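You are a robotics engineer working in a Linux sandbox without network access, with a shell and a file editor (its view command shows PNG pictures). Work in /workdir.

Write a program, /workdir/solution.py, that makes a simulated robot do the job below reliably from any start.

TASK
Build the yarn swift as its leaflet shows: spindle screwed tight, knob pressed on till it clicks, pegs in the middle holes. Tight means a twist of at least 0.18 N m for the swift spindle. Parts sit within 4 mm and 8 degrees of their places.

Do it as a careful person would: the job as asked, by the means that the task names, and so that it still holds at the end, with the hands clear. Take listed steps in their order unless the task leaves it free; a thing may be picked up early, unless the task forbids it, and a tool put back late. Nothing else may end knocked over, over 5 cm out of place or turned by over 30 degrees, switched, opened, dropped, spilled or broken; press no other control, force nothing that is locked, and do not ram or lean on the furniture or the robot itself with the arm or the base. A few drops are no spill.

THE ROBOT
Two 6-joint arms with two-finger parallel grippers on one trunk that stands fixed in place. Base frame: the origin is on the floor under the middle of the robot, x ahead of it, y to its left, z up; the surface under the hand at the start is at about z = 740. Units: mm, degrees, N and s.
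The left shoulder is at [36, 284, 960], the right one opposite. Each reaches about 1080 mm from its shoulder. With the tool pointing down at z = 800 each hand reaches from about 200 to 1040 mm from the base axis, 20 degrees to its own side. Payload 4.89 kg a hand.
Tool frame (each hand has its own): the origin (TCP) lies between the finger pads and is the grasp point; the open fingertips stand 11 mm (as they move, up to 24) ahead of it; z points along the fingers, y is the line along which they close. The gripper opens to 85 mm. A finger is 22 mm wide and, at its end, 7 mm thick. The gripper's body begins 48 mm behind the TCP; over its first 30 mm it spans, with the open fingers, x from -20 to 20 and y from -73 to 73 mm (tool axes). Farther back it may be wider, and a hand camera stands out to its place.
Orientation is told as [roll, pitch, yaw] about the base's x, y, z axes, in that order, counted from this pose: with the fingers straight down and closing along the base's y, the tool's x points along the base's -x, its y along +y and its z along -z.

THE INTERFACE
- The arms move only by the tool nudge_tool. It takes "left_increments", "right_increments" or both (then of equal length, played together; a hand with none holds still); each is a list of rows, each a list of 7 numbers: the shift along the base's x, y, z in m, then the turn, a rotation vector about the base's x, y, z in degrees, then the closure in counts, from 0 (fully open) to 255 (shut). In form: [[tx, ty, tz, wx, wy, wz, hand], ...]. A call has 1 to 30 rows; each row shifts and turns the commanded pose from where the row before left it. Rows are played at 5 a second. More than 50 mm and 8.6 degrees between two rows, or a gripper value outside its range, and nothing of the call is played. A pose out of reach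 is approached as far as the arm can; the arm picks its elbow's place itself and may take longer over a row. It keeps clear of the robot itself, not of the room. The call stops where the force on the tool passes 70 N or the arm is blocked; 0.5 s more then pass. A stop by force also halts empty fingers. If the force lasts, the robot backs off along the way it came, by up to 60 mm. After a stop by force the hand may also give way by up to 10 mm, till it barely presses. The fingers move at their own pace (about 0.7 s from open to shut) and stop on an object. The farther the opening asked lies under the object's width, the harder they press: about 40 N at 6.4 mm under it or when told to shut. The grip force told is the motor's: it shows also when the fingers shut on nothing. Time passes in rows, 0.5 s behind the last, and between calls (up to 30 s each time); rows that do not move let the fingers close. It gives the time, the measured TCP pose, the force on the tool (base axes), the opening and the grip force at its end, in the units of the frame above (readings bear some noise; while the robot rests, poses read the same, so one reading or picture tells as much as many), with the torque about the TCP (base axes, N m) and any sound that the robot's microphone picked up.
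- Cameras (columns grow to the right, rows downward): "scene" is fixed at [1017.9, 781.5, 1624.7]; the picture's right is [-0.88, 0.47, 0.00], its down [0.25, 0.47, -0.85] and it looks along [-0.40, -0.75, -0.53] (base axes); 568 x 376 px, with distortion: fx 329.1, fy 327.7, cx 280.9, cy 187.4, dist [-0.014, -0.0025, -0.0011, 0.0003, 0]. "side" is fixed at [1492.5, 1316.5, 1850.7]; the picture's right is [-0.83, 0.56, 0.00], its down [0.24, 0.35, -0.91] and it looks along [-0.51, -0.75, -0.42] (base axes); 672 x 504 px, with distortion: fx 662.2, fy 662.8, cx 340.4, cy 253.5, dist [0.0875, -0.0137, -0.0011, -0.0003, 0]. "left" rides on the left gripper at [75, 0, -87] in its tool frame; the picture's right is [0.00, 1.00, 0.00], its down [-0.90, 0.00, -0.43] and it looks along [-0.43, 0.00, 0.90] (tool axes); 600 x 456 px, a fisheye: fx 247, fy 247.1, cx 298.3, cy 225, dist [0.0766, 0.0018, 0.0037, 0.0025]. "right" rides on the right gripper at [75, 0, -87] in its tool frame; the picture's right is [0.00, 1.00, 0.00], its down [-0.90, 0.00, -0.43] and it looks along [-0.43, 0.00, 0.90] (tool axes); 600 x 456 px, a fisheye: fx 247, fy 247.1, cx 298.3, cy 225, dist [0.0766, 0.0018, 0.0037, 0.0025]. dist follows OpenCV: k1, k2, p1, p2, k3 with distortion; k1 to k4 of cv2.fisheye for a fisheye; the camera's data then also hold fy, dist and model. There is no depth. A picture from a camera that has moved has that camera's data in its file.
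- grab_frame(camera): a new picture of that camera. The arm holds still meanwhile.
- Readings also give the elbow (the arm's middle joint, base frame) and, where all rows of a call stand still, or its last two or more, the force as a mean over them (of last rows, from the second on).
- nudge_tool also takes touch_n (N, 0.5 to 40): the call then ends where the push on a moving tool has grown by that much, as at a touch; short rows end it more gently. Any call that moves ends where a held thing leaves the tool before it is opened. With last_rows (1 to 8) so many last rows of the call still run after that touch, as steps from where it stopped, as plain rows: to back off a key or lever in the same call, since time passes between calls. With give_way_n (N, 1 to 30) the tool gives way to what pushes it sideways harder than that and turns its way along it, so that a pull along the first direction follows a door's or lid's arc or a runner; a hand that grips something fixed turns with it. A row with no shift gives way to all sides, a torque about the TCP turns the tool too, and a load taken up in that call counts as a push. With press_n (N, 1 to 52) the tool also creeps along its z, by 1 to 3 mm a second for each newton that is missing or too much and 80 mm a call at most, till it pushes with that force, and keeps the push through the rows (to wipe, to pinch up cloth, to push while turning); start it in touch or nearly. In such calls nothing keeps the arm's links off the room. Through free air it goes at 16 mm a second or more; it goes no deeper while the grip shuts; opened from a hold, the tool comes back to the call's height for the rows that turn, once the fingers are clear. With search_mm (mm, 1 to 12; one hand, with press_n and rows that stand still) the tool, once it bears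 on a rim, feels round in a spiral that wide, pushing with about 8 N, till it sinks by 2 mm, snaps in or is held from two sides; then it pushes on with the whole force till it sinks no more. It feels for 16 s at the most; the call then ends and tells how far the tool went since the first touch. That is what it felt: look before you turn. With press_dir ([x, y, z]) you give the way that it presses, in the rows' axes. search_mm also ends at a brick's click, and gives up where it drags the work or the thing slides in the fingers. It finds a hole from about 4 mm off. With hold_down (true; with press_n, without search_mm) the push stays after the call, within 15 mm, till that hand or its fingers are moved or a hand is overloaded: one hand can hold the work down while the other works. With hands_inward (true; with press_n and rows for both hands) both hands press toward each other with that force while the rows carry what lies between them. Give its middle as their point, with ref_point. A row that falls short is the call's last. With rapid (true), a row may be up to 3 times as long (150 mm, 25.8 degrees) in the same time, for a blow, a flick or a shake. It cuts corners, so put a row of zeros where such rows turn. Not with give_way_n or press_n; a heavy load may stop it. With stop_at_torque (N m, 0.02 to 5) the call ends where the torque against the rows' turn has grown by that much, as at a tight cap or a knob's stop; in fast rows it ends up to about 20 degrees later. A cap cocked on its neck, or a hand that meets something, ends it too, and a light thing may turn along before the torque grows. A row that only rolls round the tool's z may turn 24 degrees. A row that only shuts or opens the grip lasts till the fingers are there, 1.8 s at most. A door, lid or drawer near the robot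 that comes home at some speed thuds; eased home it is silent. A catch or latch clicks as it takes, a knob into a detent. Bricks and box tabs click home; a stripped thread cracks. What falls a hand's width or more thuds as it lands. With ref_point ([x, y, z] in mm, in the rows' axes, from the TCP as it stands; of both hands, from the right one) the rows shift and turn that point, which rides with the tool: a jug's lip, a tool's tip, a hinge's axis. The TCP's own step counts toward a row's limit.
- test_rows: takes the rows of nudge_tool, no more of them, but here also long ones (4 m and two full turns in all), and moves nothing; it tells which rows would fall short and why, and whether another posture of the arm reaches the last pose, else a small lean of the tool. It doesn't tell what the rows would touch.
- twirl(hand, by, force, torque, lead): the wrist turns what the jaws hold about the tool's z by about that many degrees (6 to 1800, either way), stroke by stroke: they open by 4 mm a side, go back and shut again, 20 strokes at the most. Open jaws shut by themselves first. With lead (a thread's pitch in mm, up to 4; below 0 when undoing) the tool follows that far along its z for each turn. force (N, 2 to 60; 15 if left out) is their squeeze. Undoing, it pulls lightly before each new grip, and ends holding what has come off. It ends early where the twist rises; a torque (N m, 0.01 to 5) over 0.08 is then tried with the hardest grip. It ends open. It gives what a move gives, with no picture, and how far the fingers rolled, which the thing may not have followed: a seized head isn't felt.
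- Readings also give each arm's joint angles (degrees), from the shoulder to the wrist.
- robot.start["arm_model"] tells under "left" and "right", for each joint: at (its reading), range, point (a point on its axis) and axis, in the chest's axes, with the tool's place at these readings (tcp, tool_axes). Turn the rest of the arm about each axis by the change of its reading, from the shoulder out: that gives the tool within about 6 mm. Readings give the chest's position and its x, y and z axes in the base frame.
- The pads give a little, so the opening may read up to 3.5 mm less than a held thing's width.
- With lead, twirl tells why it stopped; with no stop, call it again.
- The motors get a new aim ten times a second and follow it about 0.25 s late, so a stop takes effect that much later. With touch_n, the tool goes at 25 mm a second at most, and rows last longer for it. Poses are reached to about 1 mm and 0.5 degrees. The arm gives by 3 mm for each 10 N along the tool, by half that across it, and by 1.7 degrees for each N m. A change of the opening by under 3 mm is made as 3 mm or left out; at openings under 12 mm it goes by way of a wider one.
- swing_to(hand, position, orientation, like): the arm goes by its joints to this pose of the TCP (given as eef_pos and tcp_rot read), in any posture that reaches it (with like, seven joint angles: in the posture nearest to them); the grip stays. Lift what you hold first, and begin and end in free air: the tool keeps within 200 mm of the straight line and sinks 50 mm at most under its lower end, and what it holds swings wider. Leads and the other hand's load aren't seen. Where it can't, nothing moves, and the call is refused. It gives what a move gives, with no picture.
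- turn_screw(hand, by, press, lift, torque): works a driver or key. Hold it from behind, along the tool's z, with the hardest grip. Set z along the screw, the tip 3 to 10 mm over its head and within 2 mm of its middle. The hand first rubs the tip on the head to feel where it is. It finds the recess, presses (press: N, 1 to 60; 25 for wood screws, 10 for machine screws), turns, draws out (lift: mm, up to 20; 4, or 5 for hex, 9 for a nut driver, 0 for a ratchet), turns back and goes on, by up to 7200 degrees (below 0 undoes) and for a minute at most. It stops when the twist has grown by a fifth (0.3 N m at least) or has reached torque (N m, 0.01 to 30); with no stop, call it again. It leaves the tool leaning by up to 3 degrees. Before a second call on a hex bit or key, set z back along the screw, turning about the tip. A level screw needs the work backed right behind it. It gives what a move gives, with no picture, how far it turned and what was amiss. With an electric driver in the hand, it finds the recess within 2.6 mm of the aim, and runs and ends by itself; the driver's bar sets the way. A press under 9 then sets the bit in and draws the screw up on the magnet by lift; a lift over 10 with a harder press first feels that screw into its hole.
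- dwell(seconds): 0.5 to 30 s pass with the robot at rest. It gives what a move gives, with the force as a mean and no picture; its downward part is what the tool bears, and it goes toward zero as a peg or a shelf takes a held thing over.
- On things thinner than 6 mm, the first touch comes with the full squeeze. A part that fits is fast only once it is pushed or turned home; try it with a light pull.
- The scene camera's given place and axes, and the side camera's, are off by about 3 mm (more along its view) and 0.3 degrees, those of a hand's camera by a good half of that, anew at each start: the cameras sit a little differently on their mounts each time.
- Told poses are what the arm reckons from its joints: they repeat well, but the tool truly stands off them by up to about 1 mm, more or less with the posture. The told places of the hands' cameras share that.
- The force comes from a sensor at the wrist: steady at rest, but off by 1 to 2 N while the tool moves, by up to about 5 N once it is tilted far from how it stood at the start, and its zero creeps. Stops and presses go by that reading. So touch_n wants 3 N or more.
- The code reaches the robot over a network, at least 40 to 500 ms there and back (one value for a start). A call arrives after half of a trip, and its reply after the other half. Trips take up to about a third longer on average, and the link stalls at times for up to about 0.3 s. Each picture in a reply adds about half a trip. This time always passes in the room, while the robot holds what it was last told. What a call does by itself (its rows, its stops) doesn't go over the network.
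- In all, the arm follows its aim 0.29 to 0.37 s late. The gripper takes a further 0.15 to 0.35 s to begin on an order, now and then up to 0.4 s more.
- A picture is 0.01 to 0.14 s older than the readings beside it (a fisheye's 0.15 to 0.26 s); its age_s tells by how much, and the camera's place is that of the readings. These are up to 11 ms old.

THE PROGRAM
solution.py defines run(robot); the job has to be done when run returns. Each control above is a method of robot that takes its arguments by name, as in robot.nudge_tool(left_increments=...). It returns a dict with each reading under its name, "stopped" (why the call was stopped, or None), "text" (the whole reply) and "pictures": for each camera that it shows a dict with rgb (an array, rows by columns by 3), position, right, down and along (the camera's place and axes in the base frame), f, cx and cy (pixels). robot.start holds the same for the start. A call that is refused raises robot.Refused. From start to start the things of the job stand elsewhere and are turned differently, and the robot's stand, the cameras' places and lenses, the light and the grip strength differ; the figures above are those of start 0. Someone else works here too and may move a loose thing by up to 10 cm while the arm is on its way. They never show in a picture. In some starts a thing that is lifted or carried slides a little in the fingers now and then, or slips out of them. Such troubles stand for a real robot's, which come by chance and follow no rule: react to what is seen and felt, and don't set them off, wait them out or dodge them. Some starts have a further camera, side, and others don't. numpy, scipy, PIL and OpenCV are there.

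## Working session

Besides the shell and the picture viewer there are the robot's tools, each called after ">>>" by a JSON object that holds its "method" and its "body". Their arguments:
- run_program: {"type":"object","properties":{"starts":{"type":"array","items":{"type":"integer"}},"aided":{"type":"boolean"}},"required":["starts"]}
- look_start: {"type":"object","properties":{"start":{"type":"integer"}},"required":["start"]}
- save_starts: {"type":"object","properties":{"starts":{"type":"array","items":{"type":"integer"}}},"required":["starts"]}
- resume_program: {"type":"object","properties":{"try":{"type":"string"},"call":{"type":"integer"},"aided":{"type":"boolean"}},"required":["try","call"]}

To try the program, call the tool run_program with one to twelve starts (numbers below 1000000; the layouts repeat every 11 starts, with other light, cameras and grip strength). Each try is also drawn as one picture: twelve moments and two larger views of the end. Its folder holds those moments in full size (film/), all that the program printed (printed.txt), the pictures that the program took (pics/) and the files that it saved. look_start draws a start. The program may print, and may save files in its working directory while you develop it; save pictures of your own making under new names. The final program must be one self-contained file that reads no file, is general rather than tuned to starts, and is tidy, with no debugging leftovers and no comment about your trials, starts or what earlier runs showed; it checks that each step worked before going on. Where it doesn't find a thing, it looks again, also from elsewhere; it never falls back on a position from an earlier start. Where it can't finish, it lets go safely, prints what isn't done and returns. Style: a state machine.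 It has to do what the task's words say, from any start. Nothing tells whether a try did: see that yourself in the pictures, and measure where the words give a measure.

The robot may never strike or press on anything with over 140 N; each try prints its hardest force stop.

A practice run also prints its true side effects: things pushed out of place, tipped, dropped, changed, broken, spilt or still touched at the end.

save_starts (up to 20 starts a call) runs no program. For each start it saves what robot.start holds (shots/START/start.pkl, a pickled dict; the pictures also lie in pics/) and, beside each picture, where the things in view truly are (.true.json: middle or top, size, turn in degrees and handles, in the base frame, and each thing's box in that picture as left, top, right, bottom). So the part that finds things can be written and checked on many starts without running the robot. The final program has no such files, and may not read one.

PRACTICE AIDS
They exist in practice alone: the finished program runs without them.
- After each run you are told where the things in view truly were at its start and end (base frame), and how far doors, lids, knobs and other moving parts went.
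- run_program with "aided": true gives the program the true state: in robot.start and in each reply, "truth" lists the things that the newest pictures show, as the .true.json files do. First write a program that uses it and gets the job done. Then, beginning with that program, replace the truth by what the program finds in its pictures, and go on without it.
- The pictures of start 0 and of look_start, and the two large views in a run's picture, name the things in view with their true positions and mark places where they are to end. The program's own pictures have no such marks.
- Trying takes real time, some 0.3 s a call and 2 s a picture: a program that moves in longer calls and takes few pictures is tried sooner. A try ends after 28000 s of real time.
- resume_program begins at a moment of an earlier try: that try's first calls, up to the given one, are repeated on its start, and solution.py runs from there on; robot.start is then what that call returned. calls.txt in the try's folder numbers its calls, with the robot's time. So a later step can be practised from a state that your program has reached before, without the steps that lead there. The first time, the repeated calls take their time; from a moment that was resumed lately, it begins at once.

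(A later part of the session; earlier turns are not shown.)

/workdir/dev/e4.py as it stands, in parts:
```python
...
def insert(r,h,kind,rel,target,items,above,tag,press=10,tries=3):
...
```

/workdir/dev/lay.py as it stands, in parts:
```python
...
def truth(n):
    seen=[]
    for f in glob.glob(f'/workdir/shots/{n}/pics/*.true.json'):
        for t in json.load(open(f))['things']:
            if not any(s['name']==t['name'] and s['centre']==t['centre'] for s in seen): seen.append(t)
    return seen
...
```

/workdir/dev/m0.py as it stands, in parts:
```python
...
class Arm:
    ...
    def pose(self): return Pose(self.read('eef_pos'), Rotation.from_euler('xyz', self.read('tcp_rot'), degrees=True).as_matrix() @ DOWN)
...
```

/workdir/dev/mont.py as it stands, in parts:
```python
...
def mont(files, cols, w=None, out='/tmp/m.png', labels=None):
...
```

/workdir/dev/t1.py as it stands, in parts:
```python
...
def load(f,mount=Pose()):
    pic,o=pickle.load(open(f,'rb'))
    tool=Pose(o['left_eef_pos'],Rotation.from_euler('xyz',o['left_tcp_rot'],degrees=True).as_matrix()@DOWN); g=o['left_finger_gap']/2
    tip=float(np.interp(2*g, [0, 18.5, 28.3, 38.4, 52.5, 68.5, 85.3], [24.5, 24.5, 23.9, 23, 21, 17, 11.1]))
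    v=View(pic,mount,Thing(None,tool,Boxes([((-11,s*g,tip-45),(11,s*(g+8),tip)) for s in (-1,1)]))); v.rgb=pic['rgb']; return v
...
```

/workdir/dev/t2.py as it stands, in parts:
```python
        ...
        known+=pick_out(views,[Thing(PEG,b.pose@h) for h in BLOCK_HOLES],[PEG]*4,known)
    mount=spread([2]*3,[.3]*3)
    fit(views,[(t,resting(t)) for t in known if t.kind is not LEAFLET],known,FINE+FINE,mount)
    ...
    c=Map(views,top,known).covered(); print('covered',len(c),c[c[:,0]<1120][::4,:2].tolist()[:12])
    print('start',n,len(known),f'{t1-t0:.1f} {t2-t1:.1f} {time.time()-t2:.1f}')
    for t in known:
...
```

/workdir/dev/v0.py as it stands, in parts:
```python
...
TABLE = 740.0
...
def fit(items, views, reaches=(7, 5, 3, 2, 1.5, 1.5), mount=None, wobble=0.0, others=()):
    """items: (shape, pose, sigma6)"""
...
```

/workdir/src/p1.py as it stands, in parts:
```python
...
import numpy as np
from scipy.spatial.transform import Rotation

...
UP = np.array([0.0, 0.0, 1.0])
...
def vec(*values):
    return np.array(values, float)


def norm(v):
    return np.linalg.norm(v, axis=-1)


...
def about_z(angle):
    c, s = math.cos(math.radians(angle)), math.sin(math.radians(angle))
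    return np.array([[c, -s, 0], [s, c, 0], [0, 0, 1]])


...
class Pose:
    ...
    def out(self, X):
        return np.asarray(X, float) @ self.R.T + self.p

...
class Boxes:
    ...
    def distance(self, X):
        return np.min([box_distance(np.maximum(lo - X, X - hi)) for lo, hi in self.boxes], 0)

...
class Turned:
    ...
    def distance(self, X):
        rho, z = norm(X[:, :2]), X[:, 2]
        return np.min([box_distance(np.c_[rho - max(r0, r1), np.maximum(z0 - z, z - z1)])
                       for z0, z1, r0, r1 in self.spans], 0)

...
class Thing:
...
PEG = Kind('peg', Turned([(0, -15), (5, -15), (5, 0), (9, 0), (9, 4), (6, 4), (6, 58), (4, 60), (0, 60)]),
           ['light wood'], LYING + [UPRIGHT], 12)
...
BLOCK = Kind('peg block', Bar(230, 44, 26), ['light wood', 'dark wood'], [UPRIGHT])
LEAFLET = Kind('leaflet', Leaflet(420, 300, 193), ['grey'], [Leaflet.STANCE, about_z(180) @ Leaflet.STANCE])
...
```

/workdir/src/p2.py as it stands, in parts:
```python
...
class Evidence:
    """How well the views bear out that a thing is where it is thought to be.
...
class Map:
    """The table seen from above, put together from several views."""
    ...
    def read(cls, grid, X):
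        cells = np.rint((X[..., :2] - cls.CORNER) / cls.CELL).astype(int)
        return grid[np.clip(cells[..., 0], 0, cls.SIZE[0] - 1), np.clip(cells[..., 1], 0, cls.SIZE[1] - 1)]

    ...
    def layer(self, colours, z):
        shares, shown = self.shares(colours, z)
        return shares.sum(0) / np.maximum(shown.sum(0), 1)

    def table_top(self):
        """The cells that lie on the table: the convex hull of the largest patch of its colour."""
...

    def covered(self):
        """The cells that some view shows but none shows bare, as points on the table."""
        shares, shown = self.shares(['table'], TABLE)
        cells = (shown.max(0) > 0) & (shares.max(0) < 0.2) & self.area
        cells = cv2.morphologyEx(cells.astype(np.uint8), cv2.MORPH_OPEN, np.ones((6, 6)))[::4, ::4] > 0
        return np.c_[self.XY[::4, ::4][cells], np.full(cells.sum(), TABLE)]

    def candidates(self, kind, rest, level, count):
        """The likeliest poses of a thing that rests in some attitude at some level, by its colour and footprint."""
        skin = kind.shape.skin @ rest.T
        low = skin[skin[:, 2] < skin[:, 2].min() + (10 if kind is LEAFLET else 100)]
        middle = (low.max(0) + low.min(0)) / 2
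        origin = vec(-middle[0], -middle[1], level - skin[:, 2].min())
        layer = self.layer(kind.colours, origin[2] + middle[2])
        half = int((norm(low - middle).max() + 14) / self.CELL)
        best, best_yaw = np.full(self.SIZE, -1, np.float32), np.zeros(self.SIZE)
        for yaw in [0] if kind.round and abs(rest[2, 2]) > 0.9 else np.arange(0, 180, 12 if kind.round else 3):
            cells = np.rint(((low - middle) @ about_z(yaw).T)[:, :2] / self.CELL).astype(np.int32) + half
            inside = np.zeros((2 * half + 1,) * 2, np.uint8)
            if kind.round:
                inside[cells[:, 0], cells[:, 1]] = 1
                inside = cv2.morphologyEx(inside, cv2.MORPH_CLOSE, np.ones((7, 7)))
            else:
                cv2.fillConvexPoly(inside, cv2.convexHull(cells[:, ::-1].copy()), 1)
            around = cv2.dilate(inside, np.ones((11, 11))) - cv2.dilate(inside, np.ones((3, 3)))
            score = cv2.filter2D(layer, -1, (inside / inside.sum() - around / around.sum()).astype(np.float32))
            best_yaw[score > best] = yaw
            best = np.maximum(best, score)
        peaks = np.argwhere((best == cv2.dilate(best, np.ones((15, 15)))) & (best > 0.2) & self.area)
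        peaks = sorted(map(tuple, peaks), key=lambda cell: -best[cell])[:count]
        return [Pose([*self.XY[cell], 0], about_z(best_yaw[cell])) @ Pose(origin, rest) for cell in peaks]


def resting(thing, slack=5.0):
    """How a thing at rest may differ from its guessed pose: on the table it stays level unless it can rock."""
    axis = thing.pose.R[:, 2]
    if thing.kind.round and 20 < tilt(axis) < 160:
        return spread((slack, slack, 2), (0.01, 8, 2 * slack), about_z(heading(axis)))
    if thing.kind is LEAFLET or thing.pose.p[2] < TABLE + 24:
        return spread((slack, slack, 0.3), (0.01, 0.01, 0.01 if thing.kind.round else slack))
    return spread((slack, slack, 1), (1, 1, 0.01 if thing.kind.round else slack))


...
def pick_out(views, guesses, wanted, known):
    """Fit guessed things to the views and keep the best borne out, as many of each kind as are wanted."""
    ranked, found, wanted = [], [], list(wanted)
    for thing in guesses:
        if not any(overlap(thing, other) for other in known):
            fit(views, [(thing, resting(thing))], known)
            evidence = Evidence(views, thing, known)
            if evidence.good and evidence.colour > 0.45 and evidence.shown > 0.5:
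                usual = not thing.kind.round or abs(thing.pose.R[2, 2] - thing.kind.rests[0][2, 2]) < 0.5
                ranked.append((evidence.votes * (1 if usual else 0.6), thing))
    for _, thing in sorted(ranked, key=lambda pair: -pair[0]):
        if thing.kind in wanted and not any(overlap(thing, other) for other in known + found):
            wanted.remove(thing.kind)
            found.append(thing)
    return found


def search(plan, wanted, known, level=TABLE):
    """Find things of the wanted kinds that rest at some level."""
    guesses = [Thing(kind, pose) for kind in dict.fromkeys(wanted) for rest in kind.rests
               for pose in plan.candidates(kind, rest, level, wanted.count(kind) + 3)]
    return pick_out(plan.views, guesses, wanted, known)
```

```bash
cd /workdir && cat > /tmp/b.py <<'E'
exec(open('/workdir/dev/t1.py').read())
ims=[]
for n in (0,4,5,8):
    tr=lay.truth(n); views=[load(f'/workdir/runs/017_start{n}/v{k}.pkl') for k in range(6)]
    top=Map(views).table_top(); plan=Map(views,top)
    print([(t['centre'],t['yaw']) for t in tr if 'leaflet' in t['name']])
    for kind in (LEAFLET,BLOCK):
      for rest in kind.rests:
        for p in plan.candidates(kind,rest,TABLE,2 if kind is LEAFLET else 5):
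            t=Thing(kind,p); fit(views,[(t,resting(t))]); e=Evidence(views,t); print(kind.name,p.p,round(p.yaw),t.pose.p,round(t.pose.yaw,1),{k:round(float(v),2) for k,v in vars(e).items()})
    ims+=[cv2.cvtColor((255*plan.layer(c,z)*(.5+.5*top)).astype(np.uint8),8) for c,z in ((['grey'],744),(BLOCK.colours,752))]
mont.mont(ims,4,480)
E
python3 /tmp/b.py
```

```text
[([668.0, -400.0, 873.0], -172.0)]
leaflet [ 670.  -598.5  740. ] 0 [ 670.6 -603.5  740. ] 7.9 {'shown': 1.86, 'colour': 0.91, 'bare': 0.0, 'edges': 0.0, 'votes': -1.0, 'good': 0.0}
leaflet [ 774.  -598.5  740. ] 0 [ 777.5 -596.7  740. ] -0.4 {'shown': 2.33, 'colour': 0.94, 'bare': 0.0, 'edges': 0.23, 'votes': -49.0, 'good': 0.0}
leaflet [ 670.  -405.5  740. ] 180 [ 668.9 -411.7  740. ] -178.9 {'shown': 2.15, 'colour': 0.93, 'bare': 0.0, 'edges': 0.17, 'votes': -167.0, 'good': 0.0}
leaflet [ 774.  -405.5  740. ] 180 [ 770.1 -409.1  740. ] -178.0 {'shown': 2.36, 'colour': 0.86, 'bare': 0.06, 'edges': 0.19, 'votes': -211.0, 'good': 0.0}
peg block [1048.  -52.  753.] 90 [1051.2  -53.8  752.8] 90.3 {'shown': 4.19, 'colour': 0.8, 'bare': 0.0, 'edges': 0.29, 'votes': -310.0, 'good': 0.0}
peg block [ 778. -174.  753.] 24 [ 775.5 -173.7  753.1] 22.8 {'shown': 4.5, 'colour': 0.83, 'bare': 0.0, 'edges': 0.35, 'votes': -238.0, 'good': 0.0}
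peg block [1048. -104.  753.] 90 [1051.4 -101.3  752.9] 90.4 {'shown': 3.97, 'colour': 0.8, 'bare': 0.0, 'edges': 0.24, 'votes': -311.0, 'good': 0.0}
peg block [1048.  -78.  753.] 90 [1051.3  -78.   752.9] 90.3 {'shown': 4.08, 'colour': 0.8, 'bare': 0.0, 'edges': 0.21, 'votes': -323.0, 'good': 0.0}
peg block [946. -68. 753.] 90 [952.8 -65.7 753. ] 91.0 {'shown': 5.4, 'colour': 0.7, 'bare': 0.08, 'edges': 0.16, 'votes': -622.0, 'good': 0.0}
[([662.0, -250.0, 873.0], 178.0)]
leaflet [ 620.  -348.5  740. ] 0 [ 621.6 -345.8  740. ] 0.4 {'shown': 2.8, 'colour': 0.81, 'bare': 0.03, 'edges': 0.07, 'votes': -72.0, 'good': 0.0}
leaflet [ 702.  -450.5  740. ] 0 [ 698.5 -451.5  740. ] -1.8 {'shown': 2.56, 'colour': 0.9, 'bare': 0.0, 'edges': 0.19, 'votes': -9.0, 'good': 0.0}
leaflet [ 620.  -155.5  740. ] 180 [ 623.4 -158.8  740.4] 178.2 {'shown': 2.95, 'colour': 0.84, 'bare': 0.04, 'edges': 0.2, 'votes': 35.0, 'good': 0.0}
leaflet [ 702.  -257.5  740. ] 180 [ 696.2 -256.1  740. ] -178.5 {'shown': 2.74, 'colour': 0.86, 'bare': 0.01, 'edges': 0.28, 'votes': -187.0, 'good': 0.0}
peg block [432. 106. 753.] 111 [431.9 105.8 752.6] 111.2 {'shown': 3.12, 'colour': 0.86, 'bare': 0.0, 'edges': 0.81, 'votes': 414.0, 'good': 1.0}
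peg block [670.  10. 753.] 114 [671.9  13.1 752.7] 112.7 {'shown': 3.44, 'colour': 0.79, 'bare': 0.04, 'edges': 0.45, 'votes': -36.0, 'good': 1.0}
peg block [820. 132. 753.] 102 [826.6 132.7 753.1] 102.1 {'shown': 5.26, 'colour': 0.73, 'bare': 0.16, 'edges': 0.43, 'votes': -22.0, 'good': 1.0}
peg block [972.  20. 753.] 96 [978.   22.9 753. ] 98.5 {'shown': 5.17, 'colour': 0.73, 'bare': 0.07, 'edges': 0.29, 'votes': -307.0, 'good': 0.0}
peg block [976. -30. 753.] 96 [983.5 -26.7 753. ] 98.4 {'shown': 5.19, 'colour': 0.71, 'bare': 0.08, 'edges': 0.32, 'votes': -314.0, 'good': 0.0}
[]
leaflet [ 782.1 -384.4  740. ] 12 [ 781.7 -388.8  740. ] 9.3 {'shown': 2.87, 'colour': 0.89, 'bare': 0.04, 'edges': 0.05, 'votes': -108.0, 'good': 0.0}
leaflet [ 773.1 -480.4  740. ] 3 [ 787.8 -482.6  740.1] 9.7 {'shown': 2.59, 'colour': 0.88, 'bare': 0.0, 'edges': 0.32, 'votes': 33.0, 'good': 0.0}
leaflet [ 741.9 -195.6  740. ] -168 [ 751.9 -196.8  740.4] -170.0 {'shown': 3.13, 'colour': 0.92, 'bare': 0.02, 'edges': 0.13, 'votes': -10.0, 'good': 0.0}
leaflet [ 762.9 -287.6  740. ] -177 [ 767.4 -283.9  740. ] -178.5 {'shown': 2.72, 'colour': 0.9, 'bare': 0.01, 'edges': 0.15, 'votes': -259.0, 'good': 0.0}
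peg block [482.  12. 753.] 111 [481.9  11.8 751.8] 109.5 {'shown': 3.83, 'colour': 0.84, 'bare': 0.0, 'edges': 0.78, 'votes': 401.0, 'good': 1.0}
peg block [656. -24. 753.] 135 [649.  -23.7 752.9] 135.1 {'shown': 3.58, 'colour': 0.74, 'bare': 0.17, 'edges': 0.42, 'votes': -32.0, 'good': 1.0}
peg block [808.  58. 753.] 90 [813.7  54.9 752.5] 89.6 {'shown': 5.62, 'colour': 0.76, 'bare': 0.17, 'edges': 0.35, 'votes': -122.0, 'good': 0.0}
peg block [974.  46. 753.] 99 [979.9  48.  753. ] 103.4 {'shown': 4.97, 'colour': 0.73, 'bare': 0.1, 'edges': 0.26, 'votes': -395.0, 'good': 0.0}
peg block [968.  92. 753.] 99 [977.2  95.4 753.1] 99.7 {'shown': 4.79, 'colour': 0.71, 'bare': 0.12, 'edges': 0.34, 'votes': -260.0, 'good': 0.0}
[([742.0, -257.0, 873.0], 179.0)]
leaflet [ 714.  -354.5  740. ] 0 [ 713.6 -358.   740. ] -1.6 {'shown': 3.02, 'colour': 0.85, 'bare': 0.04, 'edges': 0.05, 'votes': -86.0, 'good': 0.0}
leaflet [ 786.  -354.5  740. ] 0 [ 787.1 -358.   740. ] -0.9 {'shown': 3.11, 'colour': 0.86, 'bare': 0.03, 'edges': 0.25, 'votes': -56.0, 'good': 0.0}
leaflet [ 714.  -161.5  740. ] 180 [ 724.5 -162.6  740.4] 178.9 {'shown': 3.23, 'colour': 0.89, 'bare': 0.02, 'edges': 0.14, 'votes': -180.0, 'good': 0.0}
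leaflet [ 786.  -161.5  740. ] 180 [ 791.1 -163.9  740.4] 178.9 {'shown': 3.34, 'colour': 0.85, 'bare': 0.07, 'edges': 0.12, 'votes': -200.0, 'good': 0.0}
peg block [728. -16. 753.] 87 [729.9 -10.9 752.9] 87.6 {'shown': 3.4, 'colour': 0.79, 'bare': 0.12, 'edges': 0.28, 'votes': -257.0, 'good': 0.0}
peg block [808.  16. 753.] 81 [808.7  12.9 752.3] 79.4 {'shown': 5.71, 'colour': 0.81, 'bare': 0.09, 'edges': 0.32, 'votes': -95.0, 'good': 0.0}
peg block [454. -66. 753.] 84 [453.3 -65.1 754.3] 85.0 {'shown': 3.78, 'colour': 0.85, 'bare': 0.0, 'edges': 0.8, 'votes': 513.0, 'good': 1.0}
peg block [980.  68. 753.] 87 [981.6  65.4 752.5] 87.3 {'shown': 5.46, 'colour': 0.78, 'bare': 0.03, 'edges': 0.32, 'votes': -282.0, 'good': 0.0}
peg block [978.  16. 753.] 87 [979.5  17.3 752.5] 87.7 {'shown': 5.53, 'colour': 0.77, 'bare': 0.03, 'edges': 0.36, 'votes': -233.0, 'good': 0.0}
```

View /tmp/m.png

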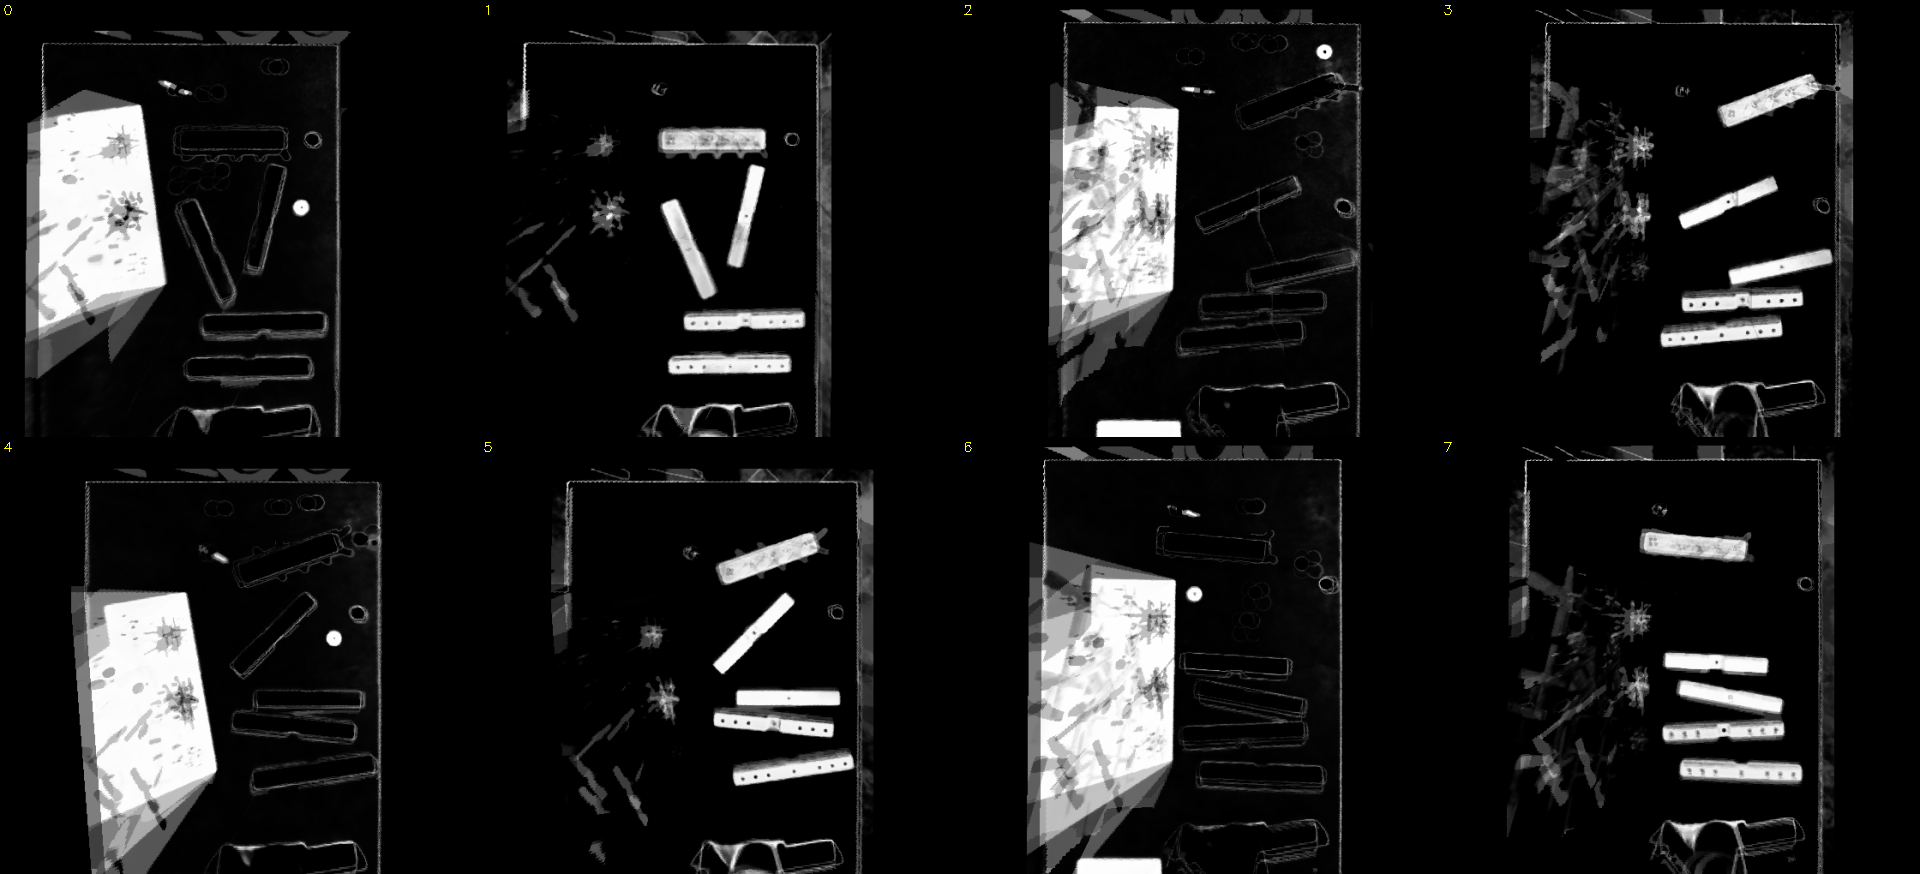

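```bash
cd /workdir && python3 - <<'E'
s=open('src/p2.py').read()
a=s.index('    def covered(self):'); b=s.index('def resting(')
s=s[:a]+'''    def covered(self):
        """1 in the cells that some view shows but none shows bare."""
        shares, shown = self.shares(['table'], TABLE)
        return ((shown.max(0) > 0) & (shares.max(0) < 0.2)).astype(np.uint8)

    def clutter(self):
        """Points that stand for whatever covers the table besides the screens."""
        cells = cv2.morphologyEx(self.covered() * self.area, cv2.MORPH_OPEN, np.ones((7, 7)))[::4, ::4] > 0
        X = np.c_[self.XY[::4, ::4][cells], np.full(cells.sum(), TABLE)]
        for thing in self.screens if len(X) else ():
            X = X[cKDTree(thing.skin[:, :2]).query(X[:, :2])[0] > 12]
        return np.r_[X + 15 * UP, X + 60 * UP]

    def candidates(self, kind, rest, level, known, count):
        """The likeliest poses of a thing that rests in some attitude at some level, by its colour and footprint."""
        skin = kind.shape.skin @ rest.T
        low = skin[skin[:, 2] < skin[:, 2].min() + (10 if kind is LEAFLET else 100)]
        middle = (low.max(0) + low.min(0)) / 2
        origin = vec(-middle[0], -middle[1], level - skin[:, 2].min())
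        z = origin[2] + middle[2]
        layer = self.covered().astype(np.float32) if kind is LEAFLET else self.layer(kind.colours, z)
        half = int((norm(low - middle).max() + 14) / self.CELL)
        best, best_yaw = np.full(self.SIZE, -1, np.float32), np.zeros(self.SIZE)
        for yaw in [0] if kind.round and abs(rest[2, 2]) > 0.9 else np.arange(0, 180, 12 if kind.round else 3):
            cells = np.rint(((low - middle) @ about_z(yaw).T)[:, :2] / self.CELL).astype(np.int32) + half
            inside = np.zeros((2 * half + 1,) * 2, np.uint8)
            if kind.round:
                inside[cells[:, 0], cells[:, 1]] = 1
                inside = cv2.morphologyEx(inside, cv2.MORPH_CLOSE, np.ones((7, 7)))
            else:
                cv2.fillConvexPoly(inside, cv2.convexHull(cells[:, ::-1].copy()), 1)
            around = cv2.dilate(inside, np.ones((11, 11))) - cv2.dilate(inside, np.ones((3, 3)))
            score = cv2.filter2D(layer, -1, (inside / inside.sum() - around / around.sum()).astype(np.float32))
            best_yaw[score > best] = yaw
            best = np.maximum(best, score)
        peaks = (best == cv2.dilate(best, np.ones((15, 15)))) & (best > 0.2) & self.area
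        X, yaws, scores = np.c_[self.XY[peaks], np.full(peaks.sum(), z)], best_yaw[peaks], best[peaks]
        free = np.all([thing.distance(X) > 2 for thing in known] + [scores > 0], 0)
        order = [i for i in np.argsort(-scores) if free[i]][:count]
        return [Pose([*X[i, :2], 0], about_z(yaws[i])) @ Pose(origin, rest) for i in order]


'''+s[b:]
s=s.replace("plan.candidates(kind, rest, level, wanted.count(kind) + 3)","plan.candidates(kind, rest, level, known, wanted.count(kind) + 2)")
s=s.replace('''    return norm(a.pose.p - b.pose.p) < a.shape.radius + b.shape.radius and \\
        min(a.distance(b.pose.out(b.shape.core)).min(), b.distance(a.pose.out(a.shape.core)).min()) < -1''','''    if {a.kind, b.kind} == {PEG, BLOCK} or norm(a.pose.p - b.pose.p) > a.shape.radius + b.shape.radius:
        return False
    return min(a.distance(b.pose.out(b.shape.core)).min(), b.distance(a.pose.out(a.shape.core)).min()) < -1''')
s=s.replace("if evidence.good and evidence.colour > 0.45 and evidence.shown > 0.5:","if evidence.good and evidence.colour > 0.45 and evidence.shown > 0.5 and evidence.votes > 0:")
open('src/p2.py','w').write(s)
s=open('src/p1.py').read()
s=s.replace("from scipy.spatial.transform","from scipy.spatial import cKDTree\nfrom scipy.spatial.transform")
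open('src/p1.py','w').write(s)
s=open('dev/t2.py').read()
a=s.index("    mount=spread"); b=s.index("    print('start'")
s=s[:a]+"    c=Map(views,top,known).clutter(); print('clutter',len(c),c[c[:,0]<1100][::4,:2].tolist()[:8])\n"+s[b:]
open('dev/t2.py','w').write(s)
E
export OMP_NUM_THREADS=1 OPENBLAS_NUM_THREADS=1; python3 dev/t2.py 0 1 2 3 4 5 > /tmp/a.txt & python3 dev/t2.py 6 7 8 10 31 12 > /tmp/b.txt; wait; cat /tmp/a.txt /tmp/b.txt
```

```text
clutter 574 []
start 0 17 3.6 10.6 1.7
  leaflet     [ 654.6 -307.4  740.4] 28 [-0.1 -3. ] yaw -0.1 tilt 0 shown 2.6 col 0.95 bare 0.00 edges 0.69 votes 192
  upper foot  [ 779.5 -172.   750. ] 180 [0.5 0. ] yaw 0.8 tilt 0 shown 4.5 col 0.81 bare 0.00 edges 0.60 votes 342
  peg         [ 525.1 -153.9  765.6] 0 [-0.9  1.1] shown 2.9 col 0.63 bare 0.00 edges 0.60 votes 134
  peg         [524.8 -62.1 766. ] 0 [-0.1  2.8] shown 2.9 col 0.66 bare 0.00 edges 0.59 votes 98
  peg         [524.2 -17.7 765.7] 0 [0.2 2.1] shown 2.9 col 0.73 bare 0.00 edges 0.54 votes 70
clutter 570 []
start 1 17 3.9 10.5 1.8
  leaflet     [ 824.9 -174.3  740.1] 28 [ 1.4 -6.8] yaw 0.1 tilt 0 shown 3.4 col 0.95 bare 0.00 edges 0.56 votes 162
clutter 1008 []
start 2 17 3.6 9.9 1.6
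  leaflet     [ 617.9 -246.7  740.1] 28 [0.1 0.9] yaw -0.5 tilt 0 shown 2.7 col 0.92 bare 0.00 edges 0.79 votes 267
clutter 1036 [[1096.0, 148.0]]
start 3 17 4.0 10.9 1.7
  leaflet     [ 622.9 -144.9  740.6] 28 [-1.  -3.8] yaw -0.5 tilt 0 shown 3.0 col 0.90 bare 0.00 edges 0.81 votes 305
clutter 1020 []
start 4 17 3.7 10.0 1.7
  leaflet     [ 664.2 -159.9  740.6] 28 [-0.8 -6.3] yaw 0.2 tilt 0 shown 3.1 col 0.89 bare 0.00 edges 0.82 votes 307
clutter 600 []
start 5 17 4.0 10.4 1.7
  leaflet     [ 770.2 -193.7  740.3] 28 - shown 3.2 col 0.95 bare 0.00 edges 0.76 votes 306
clutter 642 []
start 6 17 3.7 10.0 1.7
  leaflet     [ 622.8 -305.9  740.2] 28 [-0.4 -3. ] yaw 0.2 tilt 0 shown 2.4 col 0.94 bare 0.00 edges 0.86 votes 312
clutter 1062 []
start 7 17 3.8 10.5 1.7
  leaflet     [ 599.7 -353.4  740.4] 28 [-2.2 -7.8] yaw -0.2 tilt 0 shown 2.1 col 0.89 bare 0.00 edges 0.83 votes 224
clutter 926 []
start 8 17 3.7 10.6 1.9
  leaflet     [ 743.2 -162.9  740.5] 28 [-0.6 -2.4] yaw -0.1 tilt 0 shown 3.3 col 0.92 bare 0.00 edges 0.51 votes 117
clutter 580 []
start 10 17 4.1 10.9 1.8
  leaflet     [ 773.3 -174.6  740.5] 28 - shown 3.3 col 0.92 bare 0.00 edges 0.79 votes 316
clutter 1024 []
start 31 17 3.5 9.3 1.8
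  leaflet     [ 675.6 -260.   740.8] 28 [-1.6 -4.4] yaw -0.5 tilt 0 shown 2.8 col 0.93 bare 0.00 edges 0.79 votes 302
clutter 648 []
start 12 17 4.0 10.2 1.7
  leaflet     [ 818.  -168.8  740.2] 28 [-5.3 -1.3] yaw 0.2 tilt 0 shown 3.2 col 0.89 bare 0.00 edges 0.69 votes 265
```

```bash
cd /workdir && python3 - <<'E'
import pickle,glob,sys
sys.path.insert(0,'dev'); import lay
for f in sorted(glob.glob('shots/*/start.pkl')):
    s=pickle.load(open(f,'rb')); n=int(f.split('/')[1])
    print(n,s['chest position'],s['left_eef_pos'],s['left_tcp_rot'],s['right_eef_pos'],s['right_tcp_rot'],min(t['foot_top_z'][0] for t in lay.truth(n)))
print(s.keys()); print(s['arm_model']['left'])
E
grep -h "heard" -r runs/01[3-6]_start4/printed.txt | cut -c1-400 | head
```

```text
0 [0.1, 0.1, 960.1] [613.4, 185.5, 1084.5] [-0.1, -0.2, -0.3] [684.2, -338.8, 985.1] [0.0, 0.0, 0.0] 740.0
1 [-0.2, 0.1, 960.1] [640.6, 285.0, 1049.3] [0.0, -0.1, -0.2] [642.5, -209.7, 1029.9] [0.1, -0.1, -0.3] 740.0
10 [0.0, -0.0, 960.2] [540.5, 148.9, 1002.9] [-0.1, 0.0, 0.0] [549.3, -322.5, 987.4] [0.0, 0.0, 0.0] 740.0
11 [-0.2, -0.0, 959.9] [551.2, 104.2, 1000.3] [-0.2, 0.1, 0.0] [720.1, -340.9, 986.1] [0.0, 0.0, 0.0] 740.0
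12 [-0.2, -0.1, 960.1] [601.4, 334.7, 1026.0] [0.0, 0.0, 0.0] [636.3, -155.5, 1044.4] [0.1, 0.0, 0.0] 740.0
14 [0.1, 0.0, 960.0] [548.8, 357.6, 1078.8] [0.0, 0.0, 0.0] [532.7, -174.2, 1045.9] [0.0, 0.0, -0.1] 740.0
15 [0.1, -0.0, 960.1] [548.4, 358.9, 1061.7] [0.0, 0.0, 0.0] [527.9, -188.5, 1071.7] [0.0, 0.0, 0.0] 740.0
16 [-0.2, 0.1, 960.1] [560.9, 294.2, 1063.8] [0.0, 0.0, 0.0] [542.5, -140.3, 1049.9] [0.0, 0.0, -0.1] 740.0
17 [-0.1, -0.0, 960.0] [640.8, 250.9, 986.9] [0.0, 0.0, 0.0] [619.4, -403.5, 1076.3] [0.0, 0.0, 0.1] 740.0
18 [0.0, -0.1, 960.1] [553.2, 91.3, 1084.0] [0.0, 0.0, -0.1] [558.9, -378.3, 1038.4] [0.0, 0.0, -0.1] 740.0
19 [-0.1, 0.3, 960.0] [721.4, 336.1, 992.1] [0.0, 0.0, 0.0] [618.4, -279.9, 1062.9] [0.0, 0.0, -0.1] 740.0
2 [-0.1, 0.1, 960.0] [533.0, 173.3, 1040.2] [0.0, 0.0, 0.0] [504.8, -243.9, 994.4] [0.0, 0.0, 0.0] 740.0
24 [0.0, -0.0, 959.9] [525.4, 195.7, 1049.6] [0.0, 0.0, -0.2] [515.0, -221.1, 1033.0] [0.0, 0.0, 0.1] 740.0
3 [-0.2, -0.0, 959.8] [659.9, 341.5, 1000.9] [0.0, 0.0, -0.2] [551.6, -98.4, 1040.4] [0.1, -0.1, 0.0] 740.0
31 [0.0, -0.0, 960.0] [596.0, 206.2, 1073.7] [0.0, 0.0, 0.0] [552.0, -283.1, 1015.5] [0.0, 0.0, 0.0] 740.0
4 [0.1, 0.1, 960.1] [496.8, 327.8, 1050.6] [0.0, -0.1, -0.1] [612.4, -130.3, 1036.8] [0.1, 0.1, -0.1] 740.0
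42 [-0.0, -0.2, 960.0] [623.7, 266.1, 1078.8] [0.0, 0.0, 0.0] [588.3, -304.2, 989.7] [0.0, 0.0, 0.0] 740.0
5 [-0.2, -0.1, 959.9] [570.3, 242.8, 1036.8] [-0.1, -0.1, 0.0] [544.5, -130.7, 1076.5] [0.1, 0.1, 0.0] 740.0
53 [-0.0, 0.2, 959.9] [601.1, 262.6, 991.0] [-0.1, 0.0, -0.1] [664.1, -406.3, 1069.0] [-0.1, 0.1, -0.1] 740.0
6 [-0.1, 0.1, 960.1] [601.9, 164.2, 1050.1] [0.0, 0.0, -0.1] [501.4, -251.4, 1038.1] [-0.2, 0.1, 0.4] 740.0
64 [0.1, -0.0, 960.0] [678.5, 211.2, 1006.5] [0.0, 0.0, -0.2] [617.4, -330.7, 1080.6] [0.0, 0.0, -0.1] 740.0
7 [0.0, -0.0, 959.9] [615.6, 157.7, 1058.8] [0.0, -0.1, -0.1] [552.4, -325.9, 999.4] [-0.1, -0.1, 0.0] 740.0
8 [0.1, 0.0, 959.8] [571.0, 186.7, 984.7] [0.0, 0.0, 0.0] [674.9, -365.4, 1046.8] [-0.2, -0.1, 0.0] 740.0
dict_keys(['stopped', 'text', 't', 'left_eef_pos', 'left_tcp_rot', 'left_force', 'left_moment', 'left_finger_gap', 'left_gripper_force', 'left_joint angles', 'left_elbow', 'right_eef_pos', 'right_tcp_rot', 'right_force', 'right_moment', 'right_finger_gap', 'right_gripper_force', 'right_joint angles', 'right_elbow', 'chest position', 'chest axes', 'pictures', 'arm_model'])
{'at': [10.71, 11.3, 0.0, 101.21, 112.48, 90.0, 10.72], 'range': [[-170.0, 170.0], [-95.0, 112.0], [0.0, 0.0], [2.0, 164.0], [-66.0, 273.0], [-170.0, 170.0], [-175.0, 175.0]], 'point': [[60.0, 420.0, 0.0], [34.3, 284.4, 0.0], [34.3, 284.4, 0.0], [140.5, 397.6, 416.8], [496.4, 330.3, 266.7], [472.8, 205.5, 266.7], [571.0, 186.9, 166.6]], 'axis': [[0.0, 0.0, -1.0], [0.1859, 0.9826, 0.0], [0.0, 0.0, 0.0], [0.1859, 0.9826, 0.0], [-0.1859, -0.9826, 0.0], [0.9826, -0.1859, -0.0006], [0.0006, -0.0001, 1.0]], 'slides': [False, False, False, False, False, False, False], 'tcp': [570.9, 187.0, 24.6], 'tool_axes': [[-1.0, 0.0, 0.0006], [0.0, 1.0, 0.0001], [-0.0006, 0.0001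, -1.0]]}
press32 730.3 [672.8, 18.3, 846.9] [-0.3, -0.3, 30.0] F [-8.9, 4.5, 31.7] M [0.1, 0.12, 0.01] gap 0.0 33.9 | heard: snap
```

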